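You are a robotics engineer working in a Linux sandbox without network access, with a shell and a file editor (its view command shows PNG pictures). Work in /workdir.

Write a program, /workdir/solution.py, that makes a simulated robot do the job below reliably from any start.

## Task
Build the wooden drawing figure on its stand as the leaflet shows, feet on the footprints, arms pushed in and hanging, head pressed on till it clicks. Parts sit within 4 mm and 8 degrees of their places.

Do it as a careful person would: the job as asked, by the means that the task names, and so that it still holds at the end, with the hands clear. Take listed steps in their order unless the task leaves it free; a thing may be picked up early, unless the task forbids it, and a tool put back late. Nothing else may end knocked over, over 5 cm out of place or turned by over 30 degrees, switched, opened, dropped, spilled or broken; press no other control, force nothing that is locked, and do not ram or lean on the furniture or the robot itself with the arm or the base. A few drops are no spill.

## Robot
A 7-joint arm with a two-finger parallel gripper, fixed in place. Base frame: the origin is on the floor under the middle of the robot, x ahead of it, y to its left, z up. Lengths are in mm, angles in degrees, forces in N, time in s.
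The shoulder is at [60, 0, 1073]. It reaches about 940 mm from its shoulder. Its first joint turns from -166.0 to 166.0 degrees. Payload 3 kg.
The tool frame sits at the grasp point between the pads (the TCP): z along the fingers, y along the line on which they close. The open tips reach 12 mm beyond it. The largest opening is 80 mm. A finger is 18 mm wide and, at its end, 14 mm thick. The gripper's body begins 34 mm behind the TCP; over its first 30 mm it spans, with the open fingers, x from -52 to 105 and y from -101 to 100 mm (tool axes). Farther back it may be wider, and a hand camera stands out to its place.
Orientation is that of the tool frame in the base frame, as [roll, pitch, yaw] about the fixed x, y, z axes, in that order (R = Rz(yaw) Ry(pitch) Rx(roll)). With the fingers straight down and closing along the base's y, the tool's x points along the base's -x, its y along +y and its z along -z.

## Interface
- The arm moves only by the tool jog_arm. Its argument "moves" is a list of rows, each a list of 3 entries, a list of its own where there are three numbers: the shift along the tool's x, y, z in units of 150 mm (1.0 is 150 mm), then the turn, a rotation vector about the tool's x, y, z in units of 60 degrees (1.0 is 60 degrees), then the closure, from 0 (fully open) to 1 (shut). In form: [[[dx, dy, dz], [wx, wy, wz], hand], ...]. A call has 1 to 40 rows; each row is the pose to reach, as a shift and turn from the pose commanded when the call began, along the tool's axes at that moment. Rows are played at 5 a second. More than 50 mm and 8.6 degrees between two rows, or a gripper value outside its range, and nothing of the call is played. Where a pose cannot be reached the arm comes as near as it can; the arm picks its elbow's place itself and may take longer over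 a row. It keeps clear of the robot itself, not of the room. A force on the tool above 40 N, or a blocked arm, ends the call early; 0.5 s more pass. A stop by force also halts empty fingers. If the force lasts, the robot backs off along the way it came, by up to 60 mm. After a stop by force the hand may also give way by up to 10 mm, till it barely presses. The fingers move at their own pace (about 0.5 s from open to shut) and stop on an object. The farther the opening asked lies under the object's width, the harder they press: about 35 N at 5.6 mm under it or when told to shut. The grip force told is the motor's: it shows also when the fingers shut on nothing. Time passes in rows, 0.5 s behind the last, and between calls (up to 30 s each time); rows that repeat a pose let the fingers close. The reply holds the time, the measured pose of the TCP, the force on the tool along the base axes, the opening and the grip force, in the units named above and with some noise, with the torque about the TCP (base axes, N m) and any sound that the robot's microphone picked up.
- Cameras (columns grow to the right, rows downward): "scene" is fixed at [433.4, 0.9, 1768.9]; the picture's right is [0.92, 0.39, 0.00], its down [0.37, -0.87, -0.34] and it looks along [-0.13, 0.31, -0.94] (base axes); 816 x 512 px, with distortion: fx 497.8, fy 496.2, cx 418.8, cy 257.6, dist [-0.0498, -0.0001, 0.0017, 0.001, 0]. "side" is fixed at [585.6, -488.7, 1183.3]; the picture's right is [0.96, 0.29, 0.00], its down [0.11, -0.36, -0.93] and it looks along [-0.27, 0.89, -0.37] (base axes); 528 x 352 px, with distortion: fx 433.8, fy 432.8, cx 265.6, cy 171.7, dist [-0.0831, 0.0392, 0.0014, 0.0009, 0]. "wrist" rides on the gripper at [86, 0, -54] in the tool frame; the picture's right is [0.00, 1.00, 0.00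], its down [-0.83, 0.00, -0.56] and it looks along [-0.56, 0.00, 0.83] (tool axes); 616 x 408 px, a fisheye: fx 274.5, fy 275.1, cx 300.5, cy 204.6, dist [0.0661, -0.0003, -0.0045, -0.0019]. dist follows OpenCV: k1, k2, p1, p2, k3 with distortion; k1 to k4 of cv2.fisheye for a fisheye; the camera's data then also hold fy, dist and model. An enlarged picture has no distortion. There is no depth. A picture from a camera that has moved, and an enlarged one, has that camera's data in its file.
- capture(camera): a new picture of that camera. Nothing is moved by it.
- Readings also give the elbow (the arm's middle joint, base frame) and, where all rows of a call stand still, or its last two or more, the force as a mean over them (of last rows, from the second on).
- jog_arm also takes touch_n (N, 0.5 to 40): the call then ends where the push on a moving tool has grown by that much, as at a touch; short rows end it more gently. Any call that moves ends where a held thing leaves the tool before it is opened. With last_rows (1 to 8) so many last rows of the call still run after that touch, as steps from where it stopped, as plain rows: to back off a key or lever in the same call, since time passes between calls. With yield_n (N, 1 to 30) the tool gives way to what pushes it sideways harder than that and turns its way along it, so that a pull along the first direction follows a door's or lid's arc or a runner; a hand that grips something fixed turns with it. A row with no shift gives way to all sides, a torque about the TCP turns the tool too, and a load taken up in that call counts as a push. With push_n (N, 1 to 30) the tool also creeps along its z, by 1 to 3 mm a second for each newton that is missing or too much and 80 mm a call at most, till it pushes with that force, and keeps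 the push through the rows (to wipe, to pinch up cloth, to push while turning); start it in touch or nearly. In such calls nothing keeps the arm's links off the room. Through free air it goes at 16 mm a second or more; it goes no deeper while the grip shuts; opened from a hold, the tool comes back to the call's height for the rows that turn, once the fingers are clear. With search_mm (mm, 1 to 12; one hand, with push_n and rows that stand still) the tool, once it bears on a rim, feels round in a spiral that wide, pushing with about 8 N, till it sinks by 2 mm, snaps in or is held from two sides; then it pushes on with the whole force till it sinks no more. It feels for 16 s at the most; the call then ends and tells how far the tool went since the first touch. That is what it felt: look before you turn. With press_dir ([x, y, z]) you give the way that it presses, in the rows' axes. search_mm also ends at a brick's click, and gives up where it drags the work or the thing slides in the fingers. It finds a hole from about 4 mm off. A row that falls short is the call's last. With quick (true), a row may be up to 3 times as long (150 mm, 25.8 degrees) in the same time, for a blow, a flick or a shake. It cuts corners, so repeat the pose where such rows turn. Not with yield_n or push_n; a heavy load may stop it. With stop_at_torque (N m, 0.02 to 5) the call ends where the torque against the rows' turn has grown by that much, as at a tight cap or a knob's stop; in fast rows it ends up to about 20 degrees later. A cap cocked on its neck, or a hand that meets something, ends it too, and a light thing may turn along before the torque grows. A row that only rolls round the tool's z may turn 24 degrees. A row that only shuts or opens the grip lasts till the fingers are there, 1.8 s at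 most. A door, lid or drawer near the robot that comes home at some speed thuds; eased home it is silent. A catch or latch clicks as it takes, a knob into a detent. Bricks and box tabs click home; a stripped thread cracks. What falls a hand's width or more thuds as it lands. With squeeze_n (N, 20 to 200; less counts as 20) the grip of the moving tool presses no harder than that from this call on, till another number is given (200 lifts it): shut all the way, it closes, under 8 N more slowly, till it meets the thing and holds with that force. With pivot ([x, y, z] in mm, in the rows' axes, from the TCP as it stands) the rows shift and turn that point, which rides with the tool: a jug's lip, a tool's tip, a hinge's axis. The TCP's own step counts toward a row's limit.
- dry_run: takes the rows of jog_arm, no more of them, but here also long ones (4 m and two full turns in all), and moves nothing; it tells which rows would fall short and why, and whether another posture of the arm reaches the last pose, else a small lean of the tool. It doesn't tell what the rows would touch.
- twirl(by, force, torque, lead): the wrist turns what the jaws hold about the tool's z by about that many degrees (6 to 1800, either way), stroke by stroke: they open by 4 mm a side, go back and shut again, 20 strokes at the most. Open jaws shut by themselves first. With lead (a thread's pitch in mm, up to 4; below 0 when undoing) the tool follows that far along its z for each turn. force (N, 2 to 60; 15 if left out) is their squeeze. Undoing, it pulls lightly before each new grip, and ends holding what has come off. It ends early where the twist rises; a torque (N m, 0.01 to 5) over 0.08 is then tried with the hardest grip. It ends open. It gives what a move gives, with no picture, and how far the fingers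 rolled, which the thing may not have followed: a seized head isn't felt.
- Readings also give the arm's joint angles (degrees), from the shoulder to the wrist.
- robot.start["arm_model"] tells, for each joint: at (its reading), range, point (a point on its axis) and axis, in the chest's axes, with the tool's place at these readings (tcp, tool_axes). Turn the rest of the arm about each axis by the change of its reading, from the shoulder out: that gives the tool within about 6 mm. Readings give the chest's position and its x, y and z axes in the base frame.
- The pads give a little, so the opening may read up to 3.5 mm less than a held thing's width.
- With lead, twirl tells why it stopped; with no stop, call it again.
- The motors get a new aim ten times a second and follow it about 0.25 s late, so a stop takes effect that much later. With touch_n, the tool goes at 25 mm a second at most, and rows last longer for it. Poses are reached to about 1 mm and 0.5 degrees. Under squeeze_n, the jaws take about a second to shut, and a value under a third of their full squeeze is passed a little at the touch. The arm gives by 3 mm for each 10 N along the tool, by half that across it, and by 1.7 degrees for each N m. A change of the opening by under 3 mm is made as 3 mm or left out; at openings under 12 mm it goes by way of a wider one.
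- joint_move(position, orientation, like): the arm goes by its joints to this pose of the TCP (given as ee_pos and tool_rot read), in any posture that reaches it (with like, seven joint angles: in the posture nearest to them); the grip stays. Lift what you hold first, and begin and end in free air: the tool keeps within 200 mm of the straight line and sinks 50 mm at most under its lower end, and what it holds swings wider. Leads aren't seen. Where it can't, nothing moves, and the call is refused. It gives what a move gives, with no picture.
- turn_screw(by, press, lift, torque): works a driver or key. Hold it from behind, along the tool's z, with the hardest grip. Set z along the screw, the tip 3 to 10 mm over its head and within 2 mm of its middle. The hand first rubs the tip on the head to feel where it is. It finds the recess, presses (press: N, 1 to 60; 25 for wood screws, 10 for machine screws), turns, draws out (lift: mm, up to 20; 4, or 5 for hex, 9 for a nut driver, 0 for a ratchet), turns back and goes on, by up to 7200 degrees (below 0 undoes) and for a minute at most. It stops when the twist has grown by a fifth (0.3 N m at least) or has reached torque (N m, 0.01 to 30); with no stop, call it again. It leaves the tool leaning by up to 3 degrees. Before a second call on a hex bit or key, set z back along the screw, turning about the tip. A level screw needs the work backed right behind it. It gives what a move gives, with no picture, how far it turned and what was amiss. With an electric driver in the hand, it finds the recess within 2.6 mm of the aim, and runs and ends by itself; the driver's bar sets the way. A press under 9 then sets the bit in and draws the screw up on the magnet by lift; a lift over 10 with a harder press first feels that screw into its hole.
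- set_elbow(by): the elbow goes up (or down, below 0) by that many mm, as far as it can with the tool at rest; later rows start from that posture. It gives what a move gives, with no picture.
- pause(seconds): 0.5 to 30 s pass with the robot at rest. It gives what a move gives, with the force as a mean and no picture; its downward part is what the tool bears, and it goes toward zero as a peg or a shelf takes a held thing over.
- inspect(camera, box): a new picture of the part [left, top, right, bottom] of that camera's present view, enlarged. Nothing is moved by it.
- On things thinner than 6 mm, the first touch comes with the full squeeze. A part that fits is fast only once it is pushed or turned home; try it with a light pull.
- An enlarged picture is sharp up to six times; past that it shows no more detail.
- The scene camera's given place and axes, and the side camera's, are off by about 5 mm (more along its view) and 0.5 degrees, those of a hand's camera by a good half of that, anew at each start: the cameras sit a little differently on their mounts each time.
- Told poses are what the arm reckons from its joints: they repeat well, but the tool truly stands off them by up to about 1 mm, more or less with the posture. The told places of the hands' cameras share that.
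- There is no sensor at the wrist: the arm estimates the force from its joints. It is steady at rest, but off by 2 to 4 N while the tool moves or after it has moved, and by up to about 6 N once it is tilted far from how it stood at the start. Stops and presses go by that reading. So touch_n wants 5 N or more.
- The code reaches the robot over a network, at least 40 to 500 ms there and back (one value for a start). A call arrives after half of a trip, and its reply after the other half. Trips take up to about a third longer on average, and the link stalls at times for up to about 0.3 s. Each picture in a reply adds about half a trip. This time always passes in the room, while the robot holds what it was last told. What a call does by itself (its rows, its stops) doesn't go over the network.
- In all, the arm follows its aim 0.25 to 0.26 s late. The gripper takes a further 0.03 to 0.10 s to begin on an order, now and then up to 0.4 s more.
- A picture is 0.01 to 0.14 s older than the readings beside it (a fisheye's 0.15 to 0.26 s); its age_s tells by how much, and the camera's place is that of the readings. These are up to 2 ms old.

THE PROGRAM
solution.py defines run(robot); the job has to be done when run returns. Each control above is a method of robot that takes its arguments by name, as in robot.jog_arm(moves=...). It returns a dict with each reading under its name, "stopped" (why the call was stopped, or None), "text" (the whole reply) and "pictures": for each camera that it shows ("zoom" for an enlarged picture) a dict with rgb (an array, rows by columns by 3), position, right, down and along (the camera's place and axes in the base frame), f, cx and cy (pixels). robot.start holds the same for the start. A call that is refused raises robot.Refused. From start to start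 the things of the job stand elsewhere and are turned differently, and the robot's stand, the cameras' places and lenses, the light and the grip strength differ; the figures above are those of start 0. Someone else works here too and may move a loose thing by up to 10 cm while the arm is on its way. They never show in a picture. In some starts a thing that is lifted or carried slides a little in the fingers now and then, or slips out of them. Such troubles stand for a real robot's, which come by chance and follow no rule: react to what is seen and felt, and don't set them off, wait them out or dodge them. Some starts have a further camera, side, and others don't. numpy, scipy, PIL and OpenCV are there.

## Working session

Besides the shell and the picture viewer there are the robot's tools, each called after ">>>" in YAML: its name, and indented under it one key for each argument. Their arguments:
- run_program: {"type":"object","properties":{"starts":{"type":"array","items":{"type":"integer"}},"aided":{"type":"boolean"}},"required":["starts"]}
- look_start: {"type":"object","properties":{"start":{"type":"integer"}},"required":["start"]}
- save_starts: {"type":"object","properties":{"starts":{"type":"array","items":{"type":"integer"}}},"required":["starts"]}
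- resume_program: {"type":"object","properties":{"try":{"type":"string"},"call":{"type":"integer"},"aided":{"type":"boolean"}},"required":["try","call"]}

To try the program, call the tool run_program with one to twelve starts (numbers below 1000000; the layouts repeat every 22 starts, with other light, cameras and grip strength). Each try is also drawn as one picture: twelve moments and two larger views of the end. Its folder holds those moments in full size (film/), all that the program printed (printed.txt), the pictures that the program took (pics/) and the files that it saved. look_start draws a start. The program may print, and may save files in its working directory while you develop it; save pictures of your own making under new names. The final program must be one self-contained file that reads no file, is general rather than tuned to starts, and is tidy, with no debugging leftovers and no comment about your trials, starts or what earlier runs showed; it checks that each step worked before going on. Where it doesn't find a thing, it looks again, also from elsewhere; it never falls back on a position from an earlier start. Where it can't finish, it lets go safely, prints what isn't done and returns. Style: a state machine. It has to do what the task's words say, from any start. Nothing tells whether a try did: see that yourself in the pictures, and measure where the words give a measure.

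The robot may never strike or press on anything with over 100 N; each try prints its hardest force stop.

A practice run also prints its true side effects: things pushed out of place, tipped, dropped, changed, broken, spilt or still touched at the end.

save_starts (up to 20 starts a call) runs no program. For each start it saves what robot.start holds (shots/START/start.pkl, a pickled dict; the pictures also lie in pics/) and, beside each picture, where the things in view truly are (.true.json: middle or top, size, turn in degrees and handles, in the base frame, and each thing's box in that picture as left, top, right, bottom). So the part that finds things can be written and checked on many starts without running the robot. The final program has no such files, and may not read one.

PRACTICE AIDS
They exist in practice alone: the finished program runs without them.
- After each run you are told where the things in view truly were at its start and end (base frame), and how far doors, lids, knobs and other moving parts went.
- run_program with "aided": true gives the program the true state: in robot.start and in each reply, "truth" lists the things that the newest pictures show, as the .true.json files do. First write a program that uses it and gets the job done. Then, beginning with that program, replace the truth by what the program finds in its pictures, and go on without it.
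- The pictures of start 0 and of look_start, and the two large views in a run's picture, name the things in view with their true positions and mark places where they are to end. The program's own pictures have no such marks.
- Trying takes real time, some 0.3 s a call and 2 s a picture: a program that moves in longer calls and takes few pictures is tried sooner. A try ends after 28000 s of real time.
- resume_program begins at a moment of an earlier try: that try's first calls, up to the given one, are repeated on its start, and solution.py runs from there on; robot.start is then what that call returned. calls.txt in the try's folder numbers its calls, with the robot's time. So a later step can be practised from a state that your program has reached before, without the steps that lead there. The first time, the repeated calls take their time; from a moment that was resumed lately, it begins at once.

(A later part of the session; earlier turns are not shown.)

View /tmp/m.png

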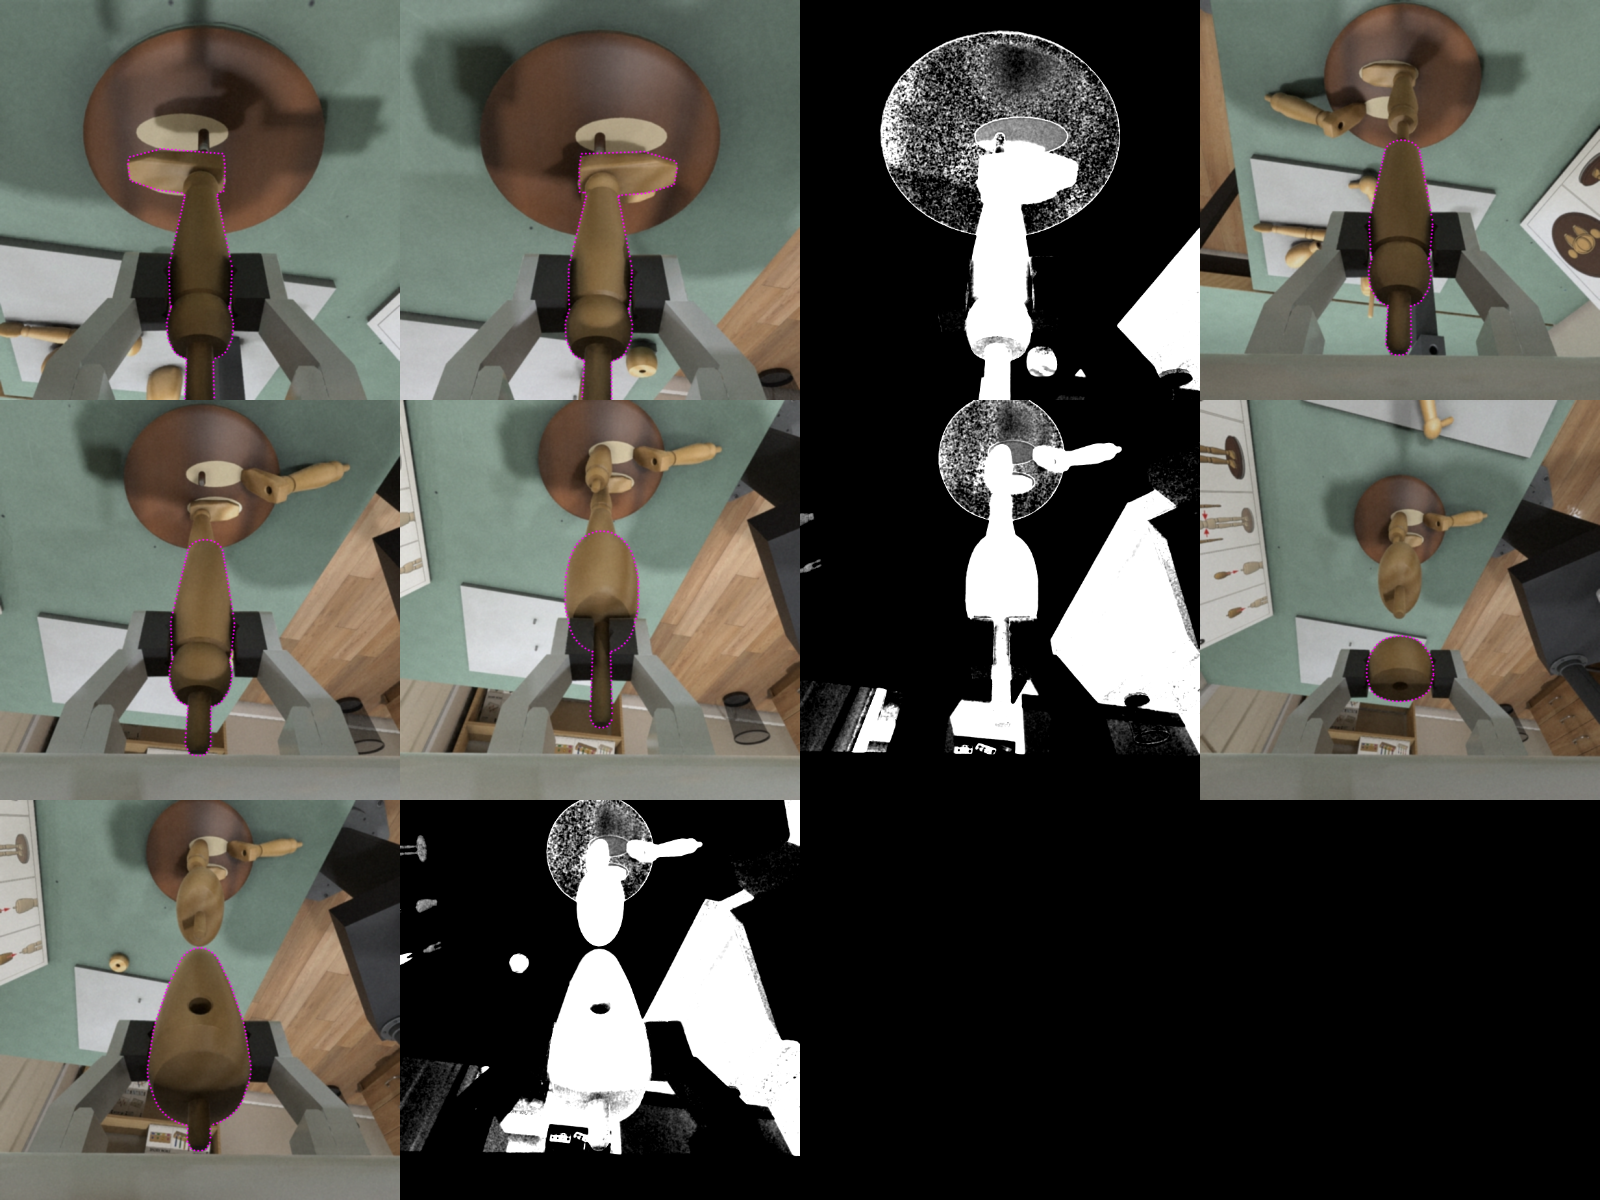

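```bash
cd /workdir; ls; ls src dev runs; cat src/a_head.py
```

```text
dev
pics
runs
shots
solution.py
src
start0
dev:
base.py
c1.py
e1.py
e2.py
e3.py
e4.py
e5.py
e6.py
g1.py
g2.py
g3.py
g4.py
g5.py
g6.py
g7.py
geo.py
kin.py
lib.py
mont.py
t1.py
xp.py

runs:
003_start0
004_start0
005_start0
006_start13
006_start5
007_start13
008_start13
009_start0

src:
a_head.py
c_vision.py
"""Builds the wooden drawing figure on its stand.

Things are found and measured by matching their known outlines to pictures of the hand camera. A state machine
then takes the parts in the leaflet's order: look, grip, measure the part in the hand, put it on, check it.
Lengths are in mm, angles in degrees, forces in N. A pose is a 4 x 4 matrix, in the base frame unless named otherwise.
"""
import math
from dataclasses import dataclass

import cv2
import numpy as np
from scipy import ndimage
from scipy.spatial import ConvexHull
from scipy.spatial.transform import Rotation

X, Y, Z = np.eye(3)


# ---------------------------------------------------------------------------------------------------- geometry

def unit(v):
    return np.asarray(v, float) / np.linalg.norm(v)


def heading(azimuth):
    return np.array([math.cos(math.radians(azimuth)), math.sin(math.radians(azimuth)), 0.0])


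def azimuth_of(v):
    return math.degrees(math.atan2(v[1], v[0]))


def angle_between(a, b):
    return math.degrees(math.acos(np.clip(unit(a) @ unit(b), -1, 1)))


def pose(p=(0, 0, 0), R=np.eye(3)):
    T = np.eye(4)
    T[:3, :3], T[:3, 3] = R, p
    return T


def shift(x=0.0, y=0.0, z=0.0):
    return pose((x, y, z))


def turn(axis, degrees, about=(0, 0, 0)):
    R = Rotation.from_rotvec(np.multiply(axis, degrees), degrees=True).as_matrix()
    return pose(about - R @ about, R)


def axes(z, x):
    """The rotation with this z axis whose x axis is nearest to x."""
    z = unit(z)
    x = unit(x - z * (x @ z))
    return np.column_stack([x, np.cross(z, x), z])


def apply(T, points):
    return np.asarray(points, float) @ T[:3, :3].T + T[:3, 3]


def invert(T):
    return pose(-T[:3, :3].T @ T[:3, 3], T[:3, :3].T)


def rotation_vector(R):
    return Rotation.from_matrix(R).as_rotvec(degrees=True)


def grid(*ticks):
    return np.stack(np.meshgrid(*ticks, indexing="ij"), -1).reshape(-1, len(ticks))


def box(low, high):
    return grid(*zip(low, high)).astype(float)


def lathe(*rings, at=(0, 0, 0)):
    """Points of a convex turned body; a ring is (z, radius) or (z, half width along x, half width along y)."""
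    a = np.linspace(0, 2 * np.pi, 40, endpoint=False)
    return np.vstack([np.column_stack([r[1] * np.cos(a), r[-1] * np.sin(a), np.full(len(a), r[0])])
                      for r in rings]) + at


def peg(root, tip):
    return lathe((root, 3.5), (tip - 1.7, 3.5), (tip, 2.35))


class Shape:
    """A body made of convex pieces, in its own frame."""

    def __init__(self, *pieces, cell=3.0):
        self.pieces = pieces
        self.corners = np.vstack(pieces)
        self.low, self.high = self.corners.min(0), self.corners.max(0)
        self.middle = (self.low + self.high) / 2
        self.radius = np.linalg.norm(self.corners - self.middle, axis=1).max()
        self.faces = [ConvexHull(p, qhull_options="QJ").equations for p in pieces]
        cells = grid(*[np.arange(m - cell * n, m + cell * n + 1, cell)
                       for m, n in zip(self.middle, np.ceil((self.high - self.middle) / cell) + 3)])
        depth, normal = self.distance(cells)
        self.inside = cells[depth < 0]
        self.around = cells[(depth > 1.5 * cell) & (depth < 3 * cell)]
        near = np.abs(depth) < cell * 0.6
        self.skin = cells[near] - depth[near, None] * normal[near]

    def distance(self, points):
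        """How far points lie outside the body (about), and the outward direction there."""
        depth, normal = np.full(len(points), np.inf), np.zeros((len(points), 3))
        for faces in self.faces:
            gaps = points @ faces[:, :3].T + faces[:, 3]
            face, gap = gaps.argmax(1), gaps.max(1)
            nearer = gap < depth
            depth[nearer], normal[nearer] = gap[nearer], faces[face[nearer], :3]
        return depth, normal


@dataclass(eq=False)
class Thing:
    kind: str
    T: np.ndarray

    @property
    def shape(self):
        return SHAPES[self.kind]

    @property
    def middle(self):
        return apply(self.T, self.shape.middle)

    def pieces(self):
        return [apply(self.T, p) for p in self.shape.pieces]


# ---------------------------------------------------------------------------------------------------- the kit
# A part's frame: the origin in the mouth of its hole, z up as built, toes towards -y. An arm's origin is in its
# shoulder ball, with the peg along x. The stand's origin is on its top, between the pins.

HALF_FOOT = np.array([[7.9, 10.6, 0], [10.1, -19.1, 0], [5.2, -34.6, 0], [6.5, 10.7, 11], [8.6, -6.4, 10.2],
                      [9.4, -20.8, 6.9], [5.5, -34.5, 4.9]])
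SHAPES = {
    "lower leg": Shape(np.vstack([HALF_FOOT, HALF_FOOT * [-1, 1, 1]]),
                       lathe((10.5, 5), (13.1, 7.1), (16.7, 8), (19.1, 7.5), (21.2, 6.5)),
                       lathe((21.2, 6.8), (59.2, 10.52), (71, 9.2)),
                       lathe((70.5, 7.6), (72.4, 8.5), (77.8, 9.5), (81.4, 8.9), (84, 7.45)), peg(84, 100)),
    "thigh": Shape(lathe((0, 9.55), (44.2, 12.6), (56.9, 10.55)),
                   lathe((57, 8.5), (60.1, 10), (63.7, 10.5), (68, 9.5), (70.9, 7.45)), peg(70.9, 84.9)),
    "hip block": Shape(lathe((0, 26.2, 16.1), (3.1, 28.9, 17.85), (11.6, 29.35, 18.2), (24, 27, 16.75),
                             (32.2, 22.9, 14.25)), peg(32.2, 70.1)),
    "waist ball": Shape(lathe((0, 14.6), (4.6, 16.45), (9, 16.95), (13.4, 16.45), (18, 14.5))),
    "chest block": Shape(lathe((0, 20.7, 12.5), (20.6, 27.2, 16.3), (40.4, 30.8, 18.55), (53.9, 30.5, 18.3),
                               (59, 26.1, 15.65)), peg(59, 74)),
    "head": Shape(lathe((0, 7.52), (11, 7.52)),
                  lathe((11, 7.55), (15, 11), (23.8, 14.15), (34, 15.5), (43, 14.3), (49.6, 10.45), (52.6, 4.8))),
    "arm": Shape(lathe(*[(11 * math.sin(a), 11 * math.cos(a)) for a in np.linspace(-1.4, 1.4, 11)]),
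                 peg(8, 27)[:, [2, 0, 1]],
                 lathe((-8, 7.4), (-21.6, 8.3), (-56, 6.5)), lathe((-56, 6.4), (-67, 6.7), (-80, 6), (-108, 4.1)),
                 lathe((-108, 3, 4.5), (-117.3, 3.7, 8.7), (-128, 2.9, 6.4), (-132, 0.9, 2.2))),
    "stand": Shape(lathe((-22, 72), (0, 72)), *[lathe((0, 3), (20, 3), at=(x, 0, 0)) for x in (-17, 17)], cell=5),
    "board": Shape(box((-130, -150, -9), (130, 150, 0)), cell=8),
    "hanger": Shape(box((-12, -12, 0), (12, 12, 128)), box((-30.5, -12, 128), (30.5, 12, 152)), cell=4),
    "leaflet": Shape(np.vstack([box((-210, 0, 0), (210, 4, 0)), box((-210, 135, 265), (210, 139, 265))]), cell=12),
}
FOOTPRINTS = [lathe((0, 12.1, 26.1), at=(x, -12, 0)) for x in (-17, 17)]
```

```bash
cd /workdir; cat src/c_vision.py; cat dev/kin.py; cat dev/lib.py
```

```text
# ---------------------------------------------------------------------------------------------------- pictures

def ramp(x, low, high):
    return np.clip((x - low) / (high - low), 0, 1)


def colour_traits(rgb):
    """Warmth (red over blue), redness beyond that of the parts' wood, and brightness of balanced colours."""
    red, green, blue = np.moveaxis(np.log(rgb + 14), -1, 0)
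    return red - blue, red - green - 0.39 * (red - blue), rgb[..., 1]


def wood(rgb):
    warmth, redness, light = colour_traits(rgb)
    return ramp(warmth, 0.17, 0.31) * ramp(redness, 0.1, 0.055) * ramp(redness, -0.115, -0.07) * ramp(light, 12, 28)


def cream(rgb):
    warmth, redness, light = colour_traits(rgb)
    return ramp(redness, 0.03, -0.02) * ramp(warmth, 0.03, 0.1) * ramp(light, 30, 50)


def brown(rgb):
    return ramp(colour_traits(rgb)[1], 0.015, 0.05)


def green(rgb):
    warmth, redness, _ = colour_traits(rgb)
    return ramp(redness, -0.04, -0.08) * ramp(warmth, 0.2, 0.12)


def grey(rgb):
    warmth, redness, light = colour_traits(rgb)
    return ramp(np.abs(redness), 0.07, 0.04) * ramp(warmth, 0.22, 0.12) * ramp(light, 45, 75)


def dark(rgb):
    warmth, redness, light = colour_traits(rgb)
    return ramp(light, 125, 85) * ramp(warmth, 0.08, 0.0) * ramp(redness, -0.07, -0.04)


def white_balance(rgb, otherwise):
    """Channel gains that make the grey boards neutral, judged from the green table top."""
    pixels = cv2.blur(rgb, (5, 5))[::4, ::4].reshape(-1, 3) + 1.0
    u, v = np.log(pixels[:, 0] / pixels[:, 1]), np.log(pixels[:, 2] / pixels[:, 1])
    table = (u + v < -0.18) & (u < 0.02) & (pixels[:, 1] > 60) & (pixels[:, 1] < 235)
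    if table.mean() < 0.04:
        return otherwise
    return np.exp([-0.145 - np.median(u[table]), 0, -0.09 - np.median(v[table])])


class View:
    """A picture without distortion, with its camera's pose; `covered` marks where the hand is in the way."""

    def __init__(self, picture, gains):
        rgb, self.f = picture["rgb"], picture["f"]
        self.centre = np.array([picture["cx"], picture["cy"]], float)
        self.size = np.array(rgb.shape[1::-1])
        if any(picture.get("dist", ())):
            K = np.array([[self.f, 0, self.centre[0]], [0, picture["fy"], self.centre[1]], [0, 0, 1]])
            plain = np.array([[self.f, 0, self.centre[0]], [0, self.f, self.centre[1]], [0, 0, 1]])
            rgb = cv2.undistort(rgb, K, np.array(picture["dist"], float), None, plain)
        self.gains = white_balance(rgb, gains)
        self.rgb = cv2.GaussianBlur((rgb * self.gains).astype(np.float32), (0, 0), 0.8)
        R = np.column_stack([picture["right"], picture["down"], picture["along"]])
        self.told = self.T = pose(picture["position"], Rotation.from_matrix(R).as_matrix())
        self.covered = np.zeros(rgb.shape[:2], bool)
        self.maps = {}

    def colour_map(self, colour):
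        if colour not in self.maps:
            self.maps[colour] = colour(self.rgb).astype(np.float32)
        return self.maps[colour]

    def project(self, points):
        local = (np.asarray(points) - self.T[:3, 3]) @ self.T[:3, :3]
        return self.f * local[..., :2] / np.maximum(local[..., 2:], 5) + self.centre

    def sample(self, image, pixels, outside):
        """The image's values at these pixels."""
        column, row = np.moveaxis(np.rint(pixels).astype(int), -1, 0)
        within = (column >= 0) & (row >= 0) & (column < self.size[0]) & (row < self.size[1])
        return np.where(within, image[row * within, column * within], outside)

    def on_plane(self, pixels, height):
        rays = np.column_stack([(pixels - self.centre) / self.f, np.ones(len(pixels))]) @ self.T[:3, :3].T
        return self.T[:3, 3] + rays * ((height - self.T[2, 3]) / np.minimum(rays[:, 2:], -1e-3))

    def scale(self, point):
        """Pixels for each mm at this point."""
        return self.f / max((point - self.T[:3, 3]) @ self.T[:3, 2], 5)

    def silhouette(self, pieces, grow=0):
        mask = np.zeros(self.covered.shape, np.uint8)
        for piece in pieces:
            if ((piece - self.T[:3, 3]) @ self.T[:3, 2]).max() > 5:
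                hull = cv2.convexHull(np.rint(np.clip(self.project(piece), -2e4, 2e4) * 8).astype(np.int32))
                cv2.fillConvexPoly(mask, hull, 1, shift=3)
        if grow:
            mask = cv2.dilate(mask, cv2.getStructuringElement(cv2.MORPH_ELLIPSE, (2 * grow + 1,) * 2))
        return mask > 0

    def outline(self, pieces, step):
        """Points on the outline of a body, with their pixels and outward normals in the picture."""
        found, polygons = [], []
        for number, piece in enumerate(pieces):
            pixels = self.project(piece)
            hull = cv2.convexHull(pixels.astype(np.float32), returnPoints=False)[:, 0]
            if len(hull) < 3:
                continue
            sides = pixels[np.roll(hull, -1)] - pixels[hull]
            lengths = np.linalg.norm(sides, axis=1) + 1e-9
            normals = sides[:, ::-1] * [1, -1] / lengths[:, None]
            ends = np.cumsum(lengths)
            stations = np.arange(step / 2, min(ends[-1], 1500 * step), step)
            side = np.searchsorted(ends, stations)
            back = ((ends[side] - stations) / lengths[side])[:, None]
            points = piece[hull[side]] * back + piece[np.roll(hull, -1)[side]] * (1 - back)
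            found.append(np.column_stack([points, normals[side], np.full(len(side), number)]))
            polygons.append((number, normals, np.sum(normals * pixels[hull], 1)))
        found = np.vstack(found + [np.zeros((0, 6))])
        points, normals, owner = found[:, :3], found[:, 3:5], found[:, 5]
        pixels = self.project(points)
        free = np.ones(len(points), bool)
        for number, sides, offsets in polygons:
            free &= (owner == number) | (((pixels + normals) @ sides.T - offsets).max(1) > 0)
        return points[free], pixels[free], normals[free]

    def edges(self, pixels, normals, reach, colour):
        """Along each normal, the offset to the likeliest edge of a body of this colour, and how clear it is."""
        steps = np.arange(-reach - 4, reach + 5)
        line = (pixels[:, None] + steps[:, None] * normals[:, None]).astype(np.float32)
        rgb = cv2.remap(self.rgb, line[..., 0], line[..., 1], cv2.INTER_LINEAR, borderMode=cv2.BORDER_REPLICATE)
        likeness, level = colour(rgb), np.log(rgb + 30)
        i, rows = np.arange(4, len(steps) - 4), np.arange(len(pixels))
        jump = level[:, i + 1] - level[:, i - 1]
        change = np.linalg.norm(jump - 0.6 * jump.mean(2, keepdims=True), axis=2)
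        inner, outer = (likeness[:, i - 2] + likeness[:, i - 3]) / 2, (likeness[:, i + 3] + likeness[:, i + 4]) / 2
        clear = inner * (1 - 0.8 * outer) * change / (change + 0.06)
        best = np.argmax(clear * np.exp(-0.5 * (steps[i] / reach) ** 2), 1)
        at = i[best]
        first, last = rgb[rows, at - 3], rgb[rows, at + 3]
        span = (first - last)[:, None]
        share = np.sum((rgb[rows[:, None], at[:, None] + np.arange(-2, 3)] - last[:, None]) * span, 2)
        share = np.clip(share / (np.sum(span ** 2, 2) + 1e-6), 0, 1)
        return steps[at] - 2.5 + share.sum(1), clear[rows, best]

    def match(self, pieces, reach, colour, hidden, step):
        """Outline points that can be seen, their normals, the offsets to the edges and the edges' clearness."""
        points, pixels, normals = self.outline(pieces, step)
        seen = ~(self.sample(hidden, pixels - 3 * normals, True) | self.sample(hidden, pixels + 3 * normals, True))
        if not seen.any():
            return points[seen], normals[seen], np.zeros(0), np.zeros(0)
        return (points[seen], normals[seen]) + self.edges(pixels[seen], normals[seen], reach, colour)

    def pull(self, points, normals):
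        """How many pixels each point moves along its normal for each mm that it moves in the room."""
        local = (points - self.T[:3, 3]) @ self.T[:3, :3]
        slope = np.column_stack([normals, -np.sum(normals * local[:, :2], 1) / local[:, 2]])
        return (slope * (self.f / local[:, 2:])) @ self.T[:3, :3].T


def doubt(along, about, R=np.eye(3)):
    """The weight of a guess of a pose that is this many mm and degrees unsure, along and about the axes R."""
    weight = np.zeros((6, 6))
    weight[:3, :3] = R @ np.diag(np.ones(3) / np.square(along)) @ R.T
    weight[3:, 3:] = R @ np.diag(np.ones(3) / np.square(about)) @ R.T
    return weight


def stepped(T, step, about):
    return pose(step[:3]) @ turn(step[3:], 1, about) @ T


@dataclass
class Fit:
    T: np.ndarray
    support: float
    seen: int


def fit_pose(views, pieces, guess, weight, reaches, colour=wood, hidden=None, step=5):
    """Moves a body from a guess till its outline lies on the edges in the views, sought within `reaches` (mm).

    The result's support is the share of the visible outline that found an edge.
    """
    hidden = hidden or [view.covered for view in views]
    corners = np.vstack(pieces)
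    middle = (corners.min(0) + corners.max(0)) / 2
    T, agreed = guess, np.zeros(0)
    for reach in reaches:
        about, placed, rows = apply(T, middle), [apply(T, p) for p in pieces], []
        for view, mask in zip(views, hidden):
            scale = view.scale(about)
            span = int(np.clip(reach * scale, 3, 70))
            points, normals, offsets, clear = view.match(placed, span, colour, mask, step)
            pull = view.pull(points, normals)
            rows.append(np.column_stack([pull, np.radians(np.cross(points - about, pull)), offsets, clear,
                                         np.full(len(points), max(0.7, span / 5)),
                                         np.full(len(points), max(1.5, 0.3 * scale))]))
        rows = np.vstack(rows)
        J, (offsets, clear, spread, tolerance) = rows[:, :6], rows[:, 6:].T
        away = np.r_[about - apply(guess, middle), rotation_vector(T[:3, :3] @ guess[:3, :3].T)]
        move = np.zeros(6)
        for widen in (3, 2, 1.4, 1, 1):
            trust = ramp(clear, 0.05, 0.45) / (1 + ((offsets - J @ move) / (spread * widen)) ** 2) ** 1.5
            trust = trust / (2 * spread) ** 2
            move = np.linalg.solve((J.T * trust) @ J + weight, (J.T * trust) @ offsets - weight @ away)
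        T = stepped(T, move, about)
        agreed = (np.abs(offsets - J @ move) < tolerance) & (clear > 0.08)
    return Fit(T, float(agreed.mean()) if len(agreed) else 0.0, len(agreed))
class Chain:
    """The arm's joints: where the links are, and which angles give a pose."""

    def __init__(self, start):
        m = start["arm_model"]
        chest = np.array(start["chest position"], float)
        self.at = np.array(m["at"], float)
        self.low, self.high = np.array(m["range"], float).T
        self.point = np.array(m["point"], float) + chest
        axis = np.array(m["axis"], float)
        self.axis = axis / np.linalg.norm(axis, axis=1)[:, None]
        self.cross = np.array([np.cross(np.eye(3), a) for a in self.axis])
        self.tool = pose(np.array(m["tcp"]) + chest, Rot.from_matrix(np.array(m["tool_axes"]).T).as_matrix())

    def forward(self, q):
        """Tool poses, and each joint's point and axis, for rows of angles."""
        turn = np.radians(np.atleast_2d(q) - self.at)
        R, t = np.tile(np.eye(3), (len(turn), 1, 1)), np.zeros((len(turn), 3))
        points, axes = [], []
        for j, K in enumerate(self.cross):
            points.append(R @ self.point[j] + t)
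            axes.append(R @ self.axis[j])
            s, c = np.sin(turn[:, j, None, None]), np.cos(turn[:, j, None, None])
            R = R @ (np.eye(3) + s * K + (1 - c) * (K @ K))
            t = points[-1] - R @ self.point[j]
        T = np.tile(np.eye(4), (len(turn), 1, 1))
        T[:, :3, :3], T[:, :3, 3] = R, t
        return T @ self.tool, np.stack(points, 1), np.stack(axes, 1)

    def strain(self, q):
        """How far a posture is from an easy one, with the elbow up and no joint near its end."""
        room = np.minimum(q - self.low, self.high - q)
        return (np.sum((np.clip(25 - room, 0, None) / 15) ** 2, -1)
                + (q[..., 2] / 70) ** 2 + (q[..., 4] / 130) ** 2)

    def solve(self, goals, seeds, ease=True, steps=45):
        """Angles for each goal from each seed, and whether they reach it."""
        q = np.array(seeds, float)
        goals = np.broadcast_to(goals, (len(q), 4, 4))
        for step in range(steps + 1):
            T, points, axes = self.forward(q)
            miss = np.hstack([(goals[:, :3, 3] - T[:, :3, 3]) / 300,
                              Rot.from_matrix(goals[:, :3, :3] @ T[:, :3, :3].transpose(0, 2, 1)).as_rotvec()])
            size = np.linalg.norm(miss, axis=1)
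            if step == steps:
                return q, size < 0.002
            J = np.concatenate([np.cross(axes, T[:, None, :3, 3] - points) / 300, axes], 2).transpose(0, 2, 1)
            inverse = J.transpose(0, 2, 1) @ np.linalg.inv(J @ J.transpose(0, 2, 1) + 0.002 * np.eye(6))
            move = np.degrees(inverse @ (miss * np.minimum(1, 0.5 / (size + 1e-9))[:, None])[..., None])[..., 0]
            if ease and step < steps - 8:
                slope = self.strain(q[:, None] + np.eye(7)) - self.strain(q[:, None] - np.eye(7))
                move -= ((np.eye(7) - inverse @ J) @ np.clip(120 * slope, -8, 8)[..., None])[..., 0]
            q = np.clip(q + move, self.low + 2, self.high - 2)

    def postures(self, goals):
        """The easiest posture for each goal, and its strain (infinite where there is none)."""
        goals = np.reshape(goals, (-1, 4, 4))
        wrist = goals[:, :3, 3] - 210 * goals[:, :3, 2] - self.point[0]
        seeds = np.array([[0, 10, 0, 120, roll, bend, last] for roll, bend in ((0, 50), (80, 60), (-80, 60))
                          for last in (-150, -45, 60)], float)
        q = np.tile(seeds, (len(goals), 1, 1))
        q[:, :, 0] = np.degrees(np.arctan2(wrist[:, 1], wrist[:, 0]))[:, None]
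        q, good = self.solve(np.repeat(goals, len(seeds), 0), q.reshape(-1, 7))
        cost = np.where(good, self.strain(q), np.inf).reshape(len(goals), -1)
        best, rows = cost.argmin(1), np.arange(len(goals))
        return q.reshape(len(goals), -1, 7)[rows, best], cost[rows, best]


def pose(p=(0, 0, 0), R=None):
    T = np.eye(4)
    T[:3, 3] = p
    if R is not None:
        T[:3, :3] = R
    return T
import glob,json,pickle,time,sys
_src=''.join(open(f).read() for f in sorted(glob.glob('/workdir/src/[a-y]_*.py')))
open('/tmp/_all.py','w').write(_src)
exec(compile(_src,'/tmp/_all.py','exec'))
np.set_printoptions(precision=2,suppress=True,linewidth=170)
def loadview(f,mount=None):
    z=json.load(open(f[:-3]+'json')); z['rgb']=cv2.imread(f)[...,::-1].copy(); v=View(z,np.ones(3))
    if mount is not None: v.T=v.told@mount
    return v
def mount_of(m): return pose(m[:3],Rotation.from_rotvec(m[3:],degrees=True).as_matrix())
def overlay(v,bodies,size=None,step=6,gain=1.0):
    im=np.clip(v.rgb[...,::-1]*gain,0,255).astype(np.uint8).copy()
    for k,pcs in enumerate(bodies):
        for u in v.outline(pcs,step)[1]: cv2.circle(im,(int(u[0]*16),int(u[1]*16)),14,[(255,0,255),(255,255,0),(0,0,255),(255,0,0)][k%4],-1,cv2.LINE_AA,4)
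    return im if size is None else cv2.resize(im,(size,int(size*im.shape[0]/im.shape[1])),interpolation=cv2.INTER_AREA)
def sheet(ims,cols,name='/tmp/m.png'):
    H=max(i.shape[0] for i in ims); W=max(i.shape[1] for i in ims); M=np.zeros((-(-len(ims)//cols)*H,cols*W,3),np.uint8)
    for k,i in enumerate(ims): M[k//cols*H:k//cols*H+i.shape[0],k%cols*W:k%cols*W+i.shape[1]]=i if i.ndim==3 else i[...,None]
    cv2.imwrite(name,M)
```

```bash
cd /workdir; cat dev/base.py dev/xp.py dev/e6.py; cat dev/t1.py
```

```text
import math, time, pickle
import numpy as np, cv2
from scipy.spatial.transform import Rotation as Rot

def unit(v):
    v=np.asarray(v,float); return v/np.linalg.norm(v)
def rot_of(r): return Rot.from_euler('xyz',r['tool_rot'],degrees=True).as_matrix()
def frame(z,x):
    z=unit(z); x=unit(np.asarray(x,float)-z*np.dot(x,z)); return np.column_stack([x,np.cross(z,x),z])
def project(pic,P):
    d=np.atleast_2d(np.asarray(P,float))-pic['position']
    x,y,z=d@pic['right'],d@pic['down'],d@pic['along']
    k=pic.get('dist'); m=pic.get('model')
    if m=='fisheye':
        r=np.hypot(x,y)+1e-12; t=np.arctan2(r,z); td=t*(1+k[0]*t**2+k[1]*t**4+k[2]*t**6+k[3]*t**8); a,b=x/r*td,y/r*td
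    else:
        a,b=x/z,y/z
        if m=='radial':
            r2=a*a+b*b; g=1+k[0]*r2+k[1]*r2**2+k[4]*r2**3
            a,b=a*g+2*k[2]*a*b+k[3]*(r2+2*a*a),b*g+k[2]*(r2+2*b*b)+2*k[3]*a*b
    return np.column_stack([pic['f']*a+pic['cx'],pic.get('fy',pic['f'])*b+pic['cy']])
class Arm:
    def __init__(s,robot):
        s.r=robot; s.last=robot.start; s.p=np.array(s.last['ee_pos'],float); s.R=rot_of(s.last); s.hand=0.0
    def go(s,p=None,R=None,hand=None,step=45,astep=8,**kw):
        p=s.p if p is None else np.asarray(p,float); R=s.R if R is None else R
        if hand is not None: s.hand=hand
        d=s.R.T@(p-s.p); w=Rot.from_matrix(s.R.T@R).as_rotvec(degrees=True)
        n=max(1,math.ceil(np.linalg.norm(d)/step),math.ceil(np.linalg.norm(w)/astep))
        rows=[[list(d*i/n/150),list(w*i/n/60),s.hand] for i in range(1,n+1)]
        s.last=s.r.jog_arm(moves=rows,**kw)
        s.p,s.R=p,R
        if s.last['stopped']:
            print('STOP',s.last['stopped']); s.p=np.array(s.last['ee_pos'],float); s.R=rot_of(s.last)
        return s.last
    def zoom(s,cam,pic,P,half):
        u,v=project(pic,P)[0]
        return s.r.inspect(camera=cam,box=[int(u-half),int(v-half),int(u+half),int(v+half)])['pictures']['zoom']
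CAM=np.array([86.,0,-54]); ALONG=unit([-0.5624,0,0.8269])
def azv(a): return np.array([math.cos(math.radians(a)),math.sin(math.radians(a)),0])
def view_pose(P,az,el,dist,off=0):
    """camera at azimuth az, elevation el from P"""
    d=azv(az)*math.cos(math.radians(el))+[0,0,math.sin(math.radians(el))]
    R=frame([0,0,-1],azv(az))
    R=R@Rot.from_euler('y',el-55.8+off,degrees=True).as_matrix()
    return np.asarray(P)+d*dist-R@CAM,R
def truth(r,name): return [t for t in r['truth'] if name in t['name']]
def wrist_pic(r):
    R=rot_of(r); p=np.array(r['ee_pos'])
    return dict(position=p+R@CAM,right=R[:,1],along=R@ALONG,down=R@np.cross(ALONG,[0,1,0]),f=274.5,fy=275.1,cx=300.5,cy=204.6,dist=[0.0661,-0.0003,-0.0045,-0.0019],model='fisheye')
def Rz(a): return Rot.from_euler('z',a,degrees=True).as_matrix()
def Ry(a): return Rot.from_euler('y',a,degrees=True).as_matrix()
def Rx(a): return Rot.from_euler('x',a,degrees=True).as_matrix()
def down(p,az): return pose(p,frame([0,0,-1],azv(az)))
def up(T,h): return pose([0,0,h])@T
class X(Arm):
    def __init__(s,robot,model=None):
        super().__init__(robot); s.ch=Chain(model or robot.start)
    def jm(s,T):
        q,k=s.ch.postures([T])
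        s.last=s.r.joint_move(position=list(T[:3,3]),orientation=list(Rot.from_matrix(T[:3,:3]).as_euler('xyz',degrees=True)),like=list(q[0]))
        s.p,s.R=T[:3,3].copy(),T[:3,:3].copy(); return s.last
    def to(s,T,**kw): return s.go(T[:3,3],T[:3,:3],**kw)
    def T(s): return pose(s.p,s.R)
    def grip(s,gap,**kw):
        s.hand=1-gap/80; s.last=s.r.jog_arm(moves=[[[0,0,0],[0,0,0],s.hand]]*2,**kw); return s.last
    def say(s,tag):
        r=s.last; print(tag,r['ee_pos'],'F',r['contact_force'],'M',r['wrist_torque'],'gap',r['finger_gap'],r['finger_force'],r['stopped'],{k:v for k,v in r.items() if k not in KNOWN})
    def shot(s,P,rad):
        pic=wrist_pic(s.last); u,v=project(pic,P)[0]; h=min(200,275*rad/np.linalg.norm(pic['position']-P)); u=np.clip(u,h,616-h); v=np.clip(v,h,408-h)
        r=s.r.inspect(camera='wrist',box=[int(u-h),int(v-h),int(u+h),int(v+h)]); return r
    def side(s,P,rad,pic,cam='side'):
        u,v=project(pic,P)[0]; h=pic['f']*rad/np.linalg.norm(pic['position']-P); H,W=pic['rgb'].shape[:2]
        return s.r.inspect(camera=cam,box=[int(max(0,u-h)),int(max(0,v-h)),int(min(W,u+h)),int(min(H,v+h))])
KNOWN=['stopped','text','clock','ee_pos','tool_rot','contact_force','wrist_torque','finger_gap','finger_force','joint angles','elbow',"joints allow a turn about the tool's z of",'chest position','chest axes','truth','pictures']
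S=pose([385.09,359.22,763.9],Rz(-31.7))
def run(robot):
    a=X(robot); sp=robot.start['pictures']['side']
    def job(name,part,g,gap,goal,travel,H):
        G=part@g; P=goal@g
        a.go(a.p*[1,1,0]+[0,0,max(H,a.p[2])]); a.jm(up(G,H-G[2,3])); a.grip(gap); a.to(up(G,30)); a.to(G,step=10); a.grip(0); a.say(name+' grip')
        a.to(up(G,H-G[2,3])); a.say('lifted'); a.jm(up(P,H-P[2,3])); a.to(up(P,travel+10)); a.shot((goal@[0,0,travel+30,1])[:3],70)
        a.to(up(P,travel+3)); a.say('hover'); a.to(up(P,-3),step=2,touch_n=8); a.say('seat'); print('   miss',(np.array(a.last['ee_pos'])-P[:3,3]).round(1))
        a.last=robot.pause(seconds=0.5); a.say('rest')
        a.grip(gap); a.say('open'); a.to(up(a.T(),60)); r=a.shot((goal@[0,0,30,1])[:3],70); print('   ',[(t['name'],t['centre'],t['yaw'],t['tilt']) for t in r['truth'] if np.hypot(t['centre'][0]-384,t['centre'][1]-360)<70])
    I=np.eye(3)
    job('shin1',pose([176.24,591.76,750.5],Rz(89.4)),down([0,0,69],180),45,S@pose([-17,0,0]),19,950)
    b=np.array([174.6,710,750.5])+Rz(-113)@[0,12,0]
    job('shin2',pose(b,Rz(-113)),down([0,0,69],0),45,S@pose([17,0,0]),19,950)
    job('thigh1',pose([117.5,538.9,750.5],Rz(0)),down([0,0,54],180),45,S@pose([-17,0,84]),16,1000)
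    job('thigh2',pose([86.5,737,750.5],Rz(180)),down([0,0,54],0),45,S@pose([17,0,84]),16,1000)
    job('hip',pose([637.15,151.75,750.5],Rz(-63.9)),down([0,0,46],0),30,S@pose([0,0,155]),14,1030)
    job('waist',pose([133.9,460.16,750.5],Rz(180)),down([0,0,12],0),55,S@pose([0,0,188]),37,1050)
    job('chest',pose([593.7,48.9,750.5],Rz(-36)),down([0,0,44],0),60,S@pose([0,0,206]),19,1100)
    a.side(S[:3,3]+[0,0,150],200,sp)
t0=__import__('time').time()
from lib import *
print('load',time.time()-t0)
M=mount_of(pickle.load(open('/tmp/Ms.pkl','rb'))['005_start0'])
F=sorted(glob.glob('../runs/009_start0/pics/*zoom.png')); S=pose([385.09,359.22,763.9])@turn(Z,-31.7)
ims=[]
for i,kind,g in ((0,'lower leg',(-17,0,29)),(2,'lower leg',(17,0,29)),(4,'thigh',(-17,0,110)),(6,'thigh',(17,0,110)),(8,'hip block',(0,0,179)),(10,'waist ball',(0,0,235)),(12,'chest block',(0,0,235))):
    v=loadview(F[i],M); T=S@shift(*g); t=time.time()
    f=fit_pose([v],SHAPES[kind].pieces,T,doubt(5,5),(4,2,1,.5,.5))
    D=invert(T)@f.T; print(kind,D[:3,3],rotation_vector(D[:3,:3]),round(f.support,2),f.seen,round(time.time()-t,3))
    ims+=[overlay(v,[Thing(kind,f.T).pieces()],400)]
    if i in(2,8,12): ims+=[cv2.resize((v.colour_map(wood)*255).astype(np.uint8),(400,400))]
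sheet(ims,4)
```

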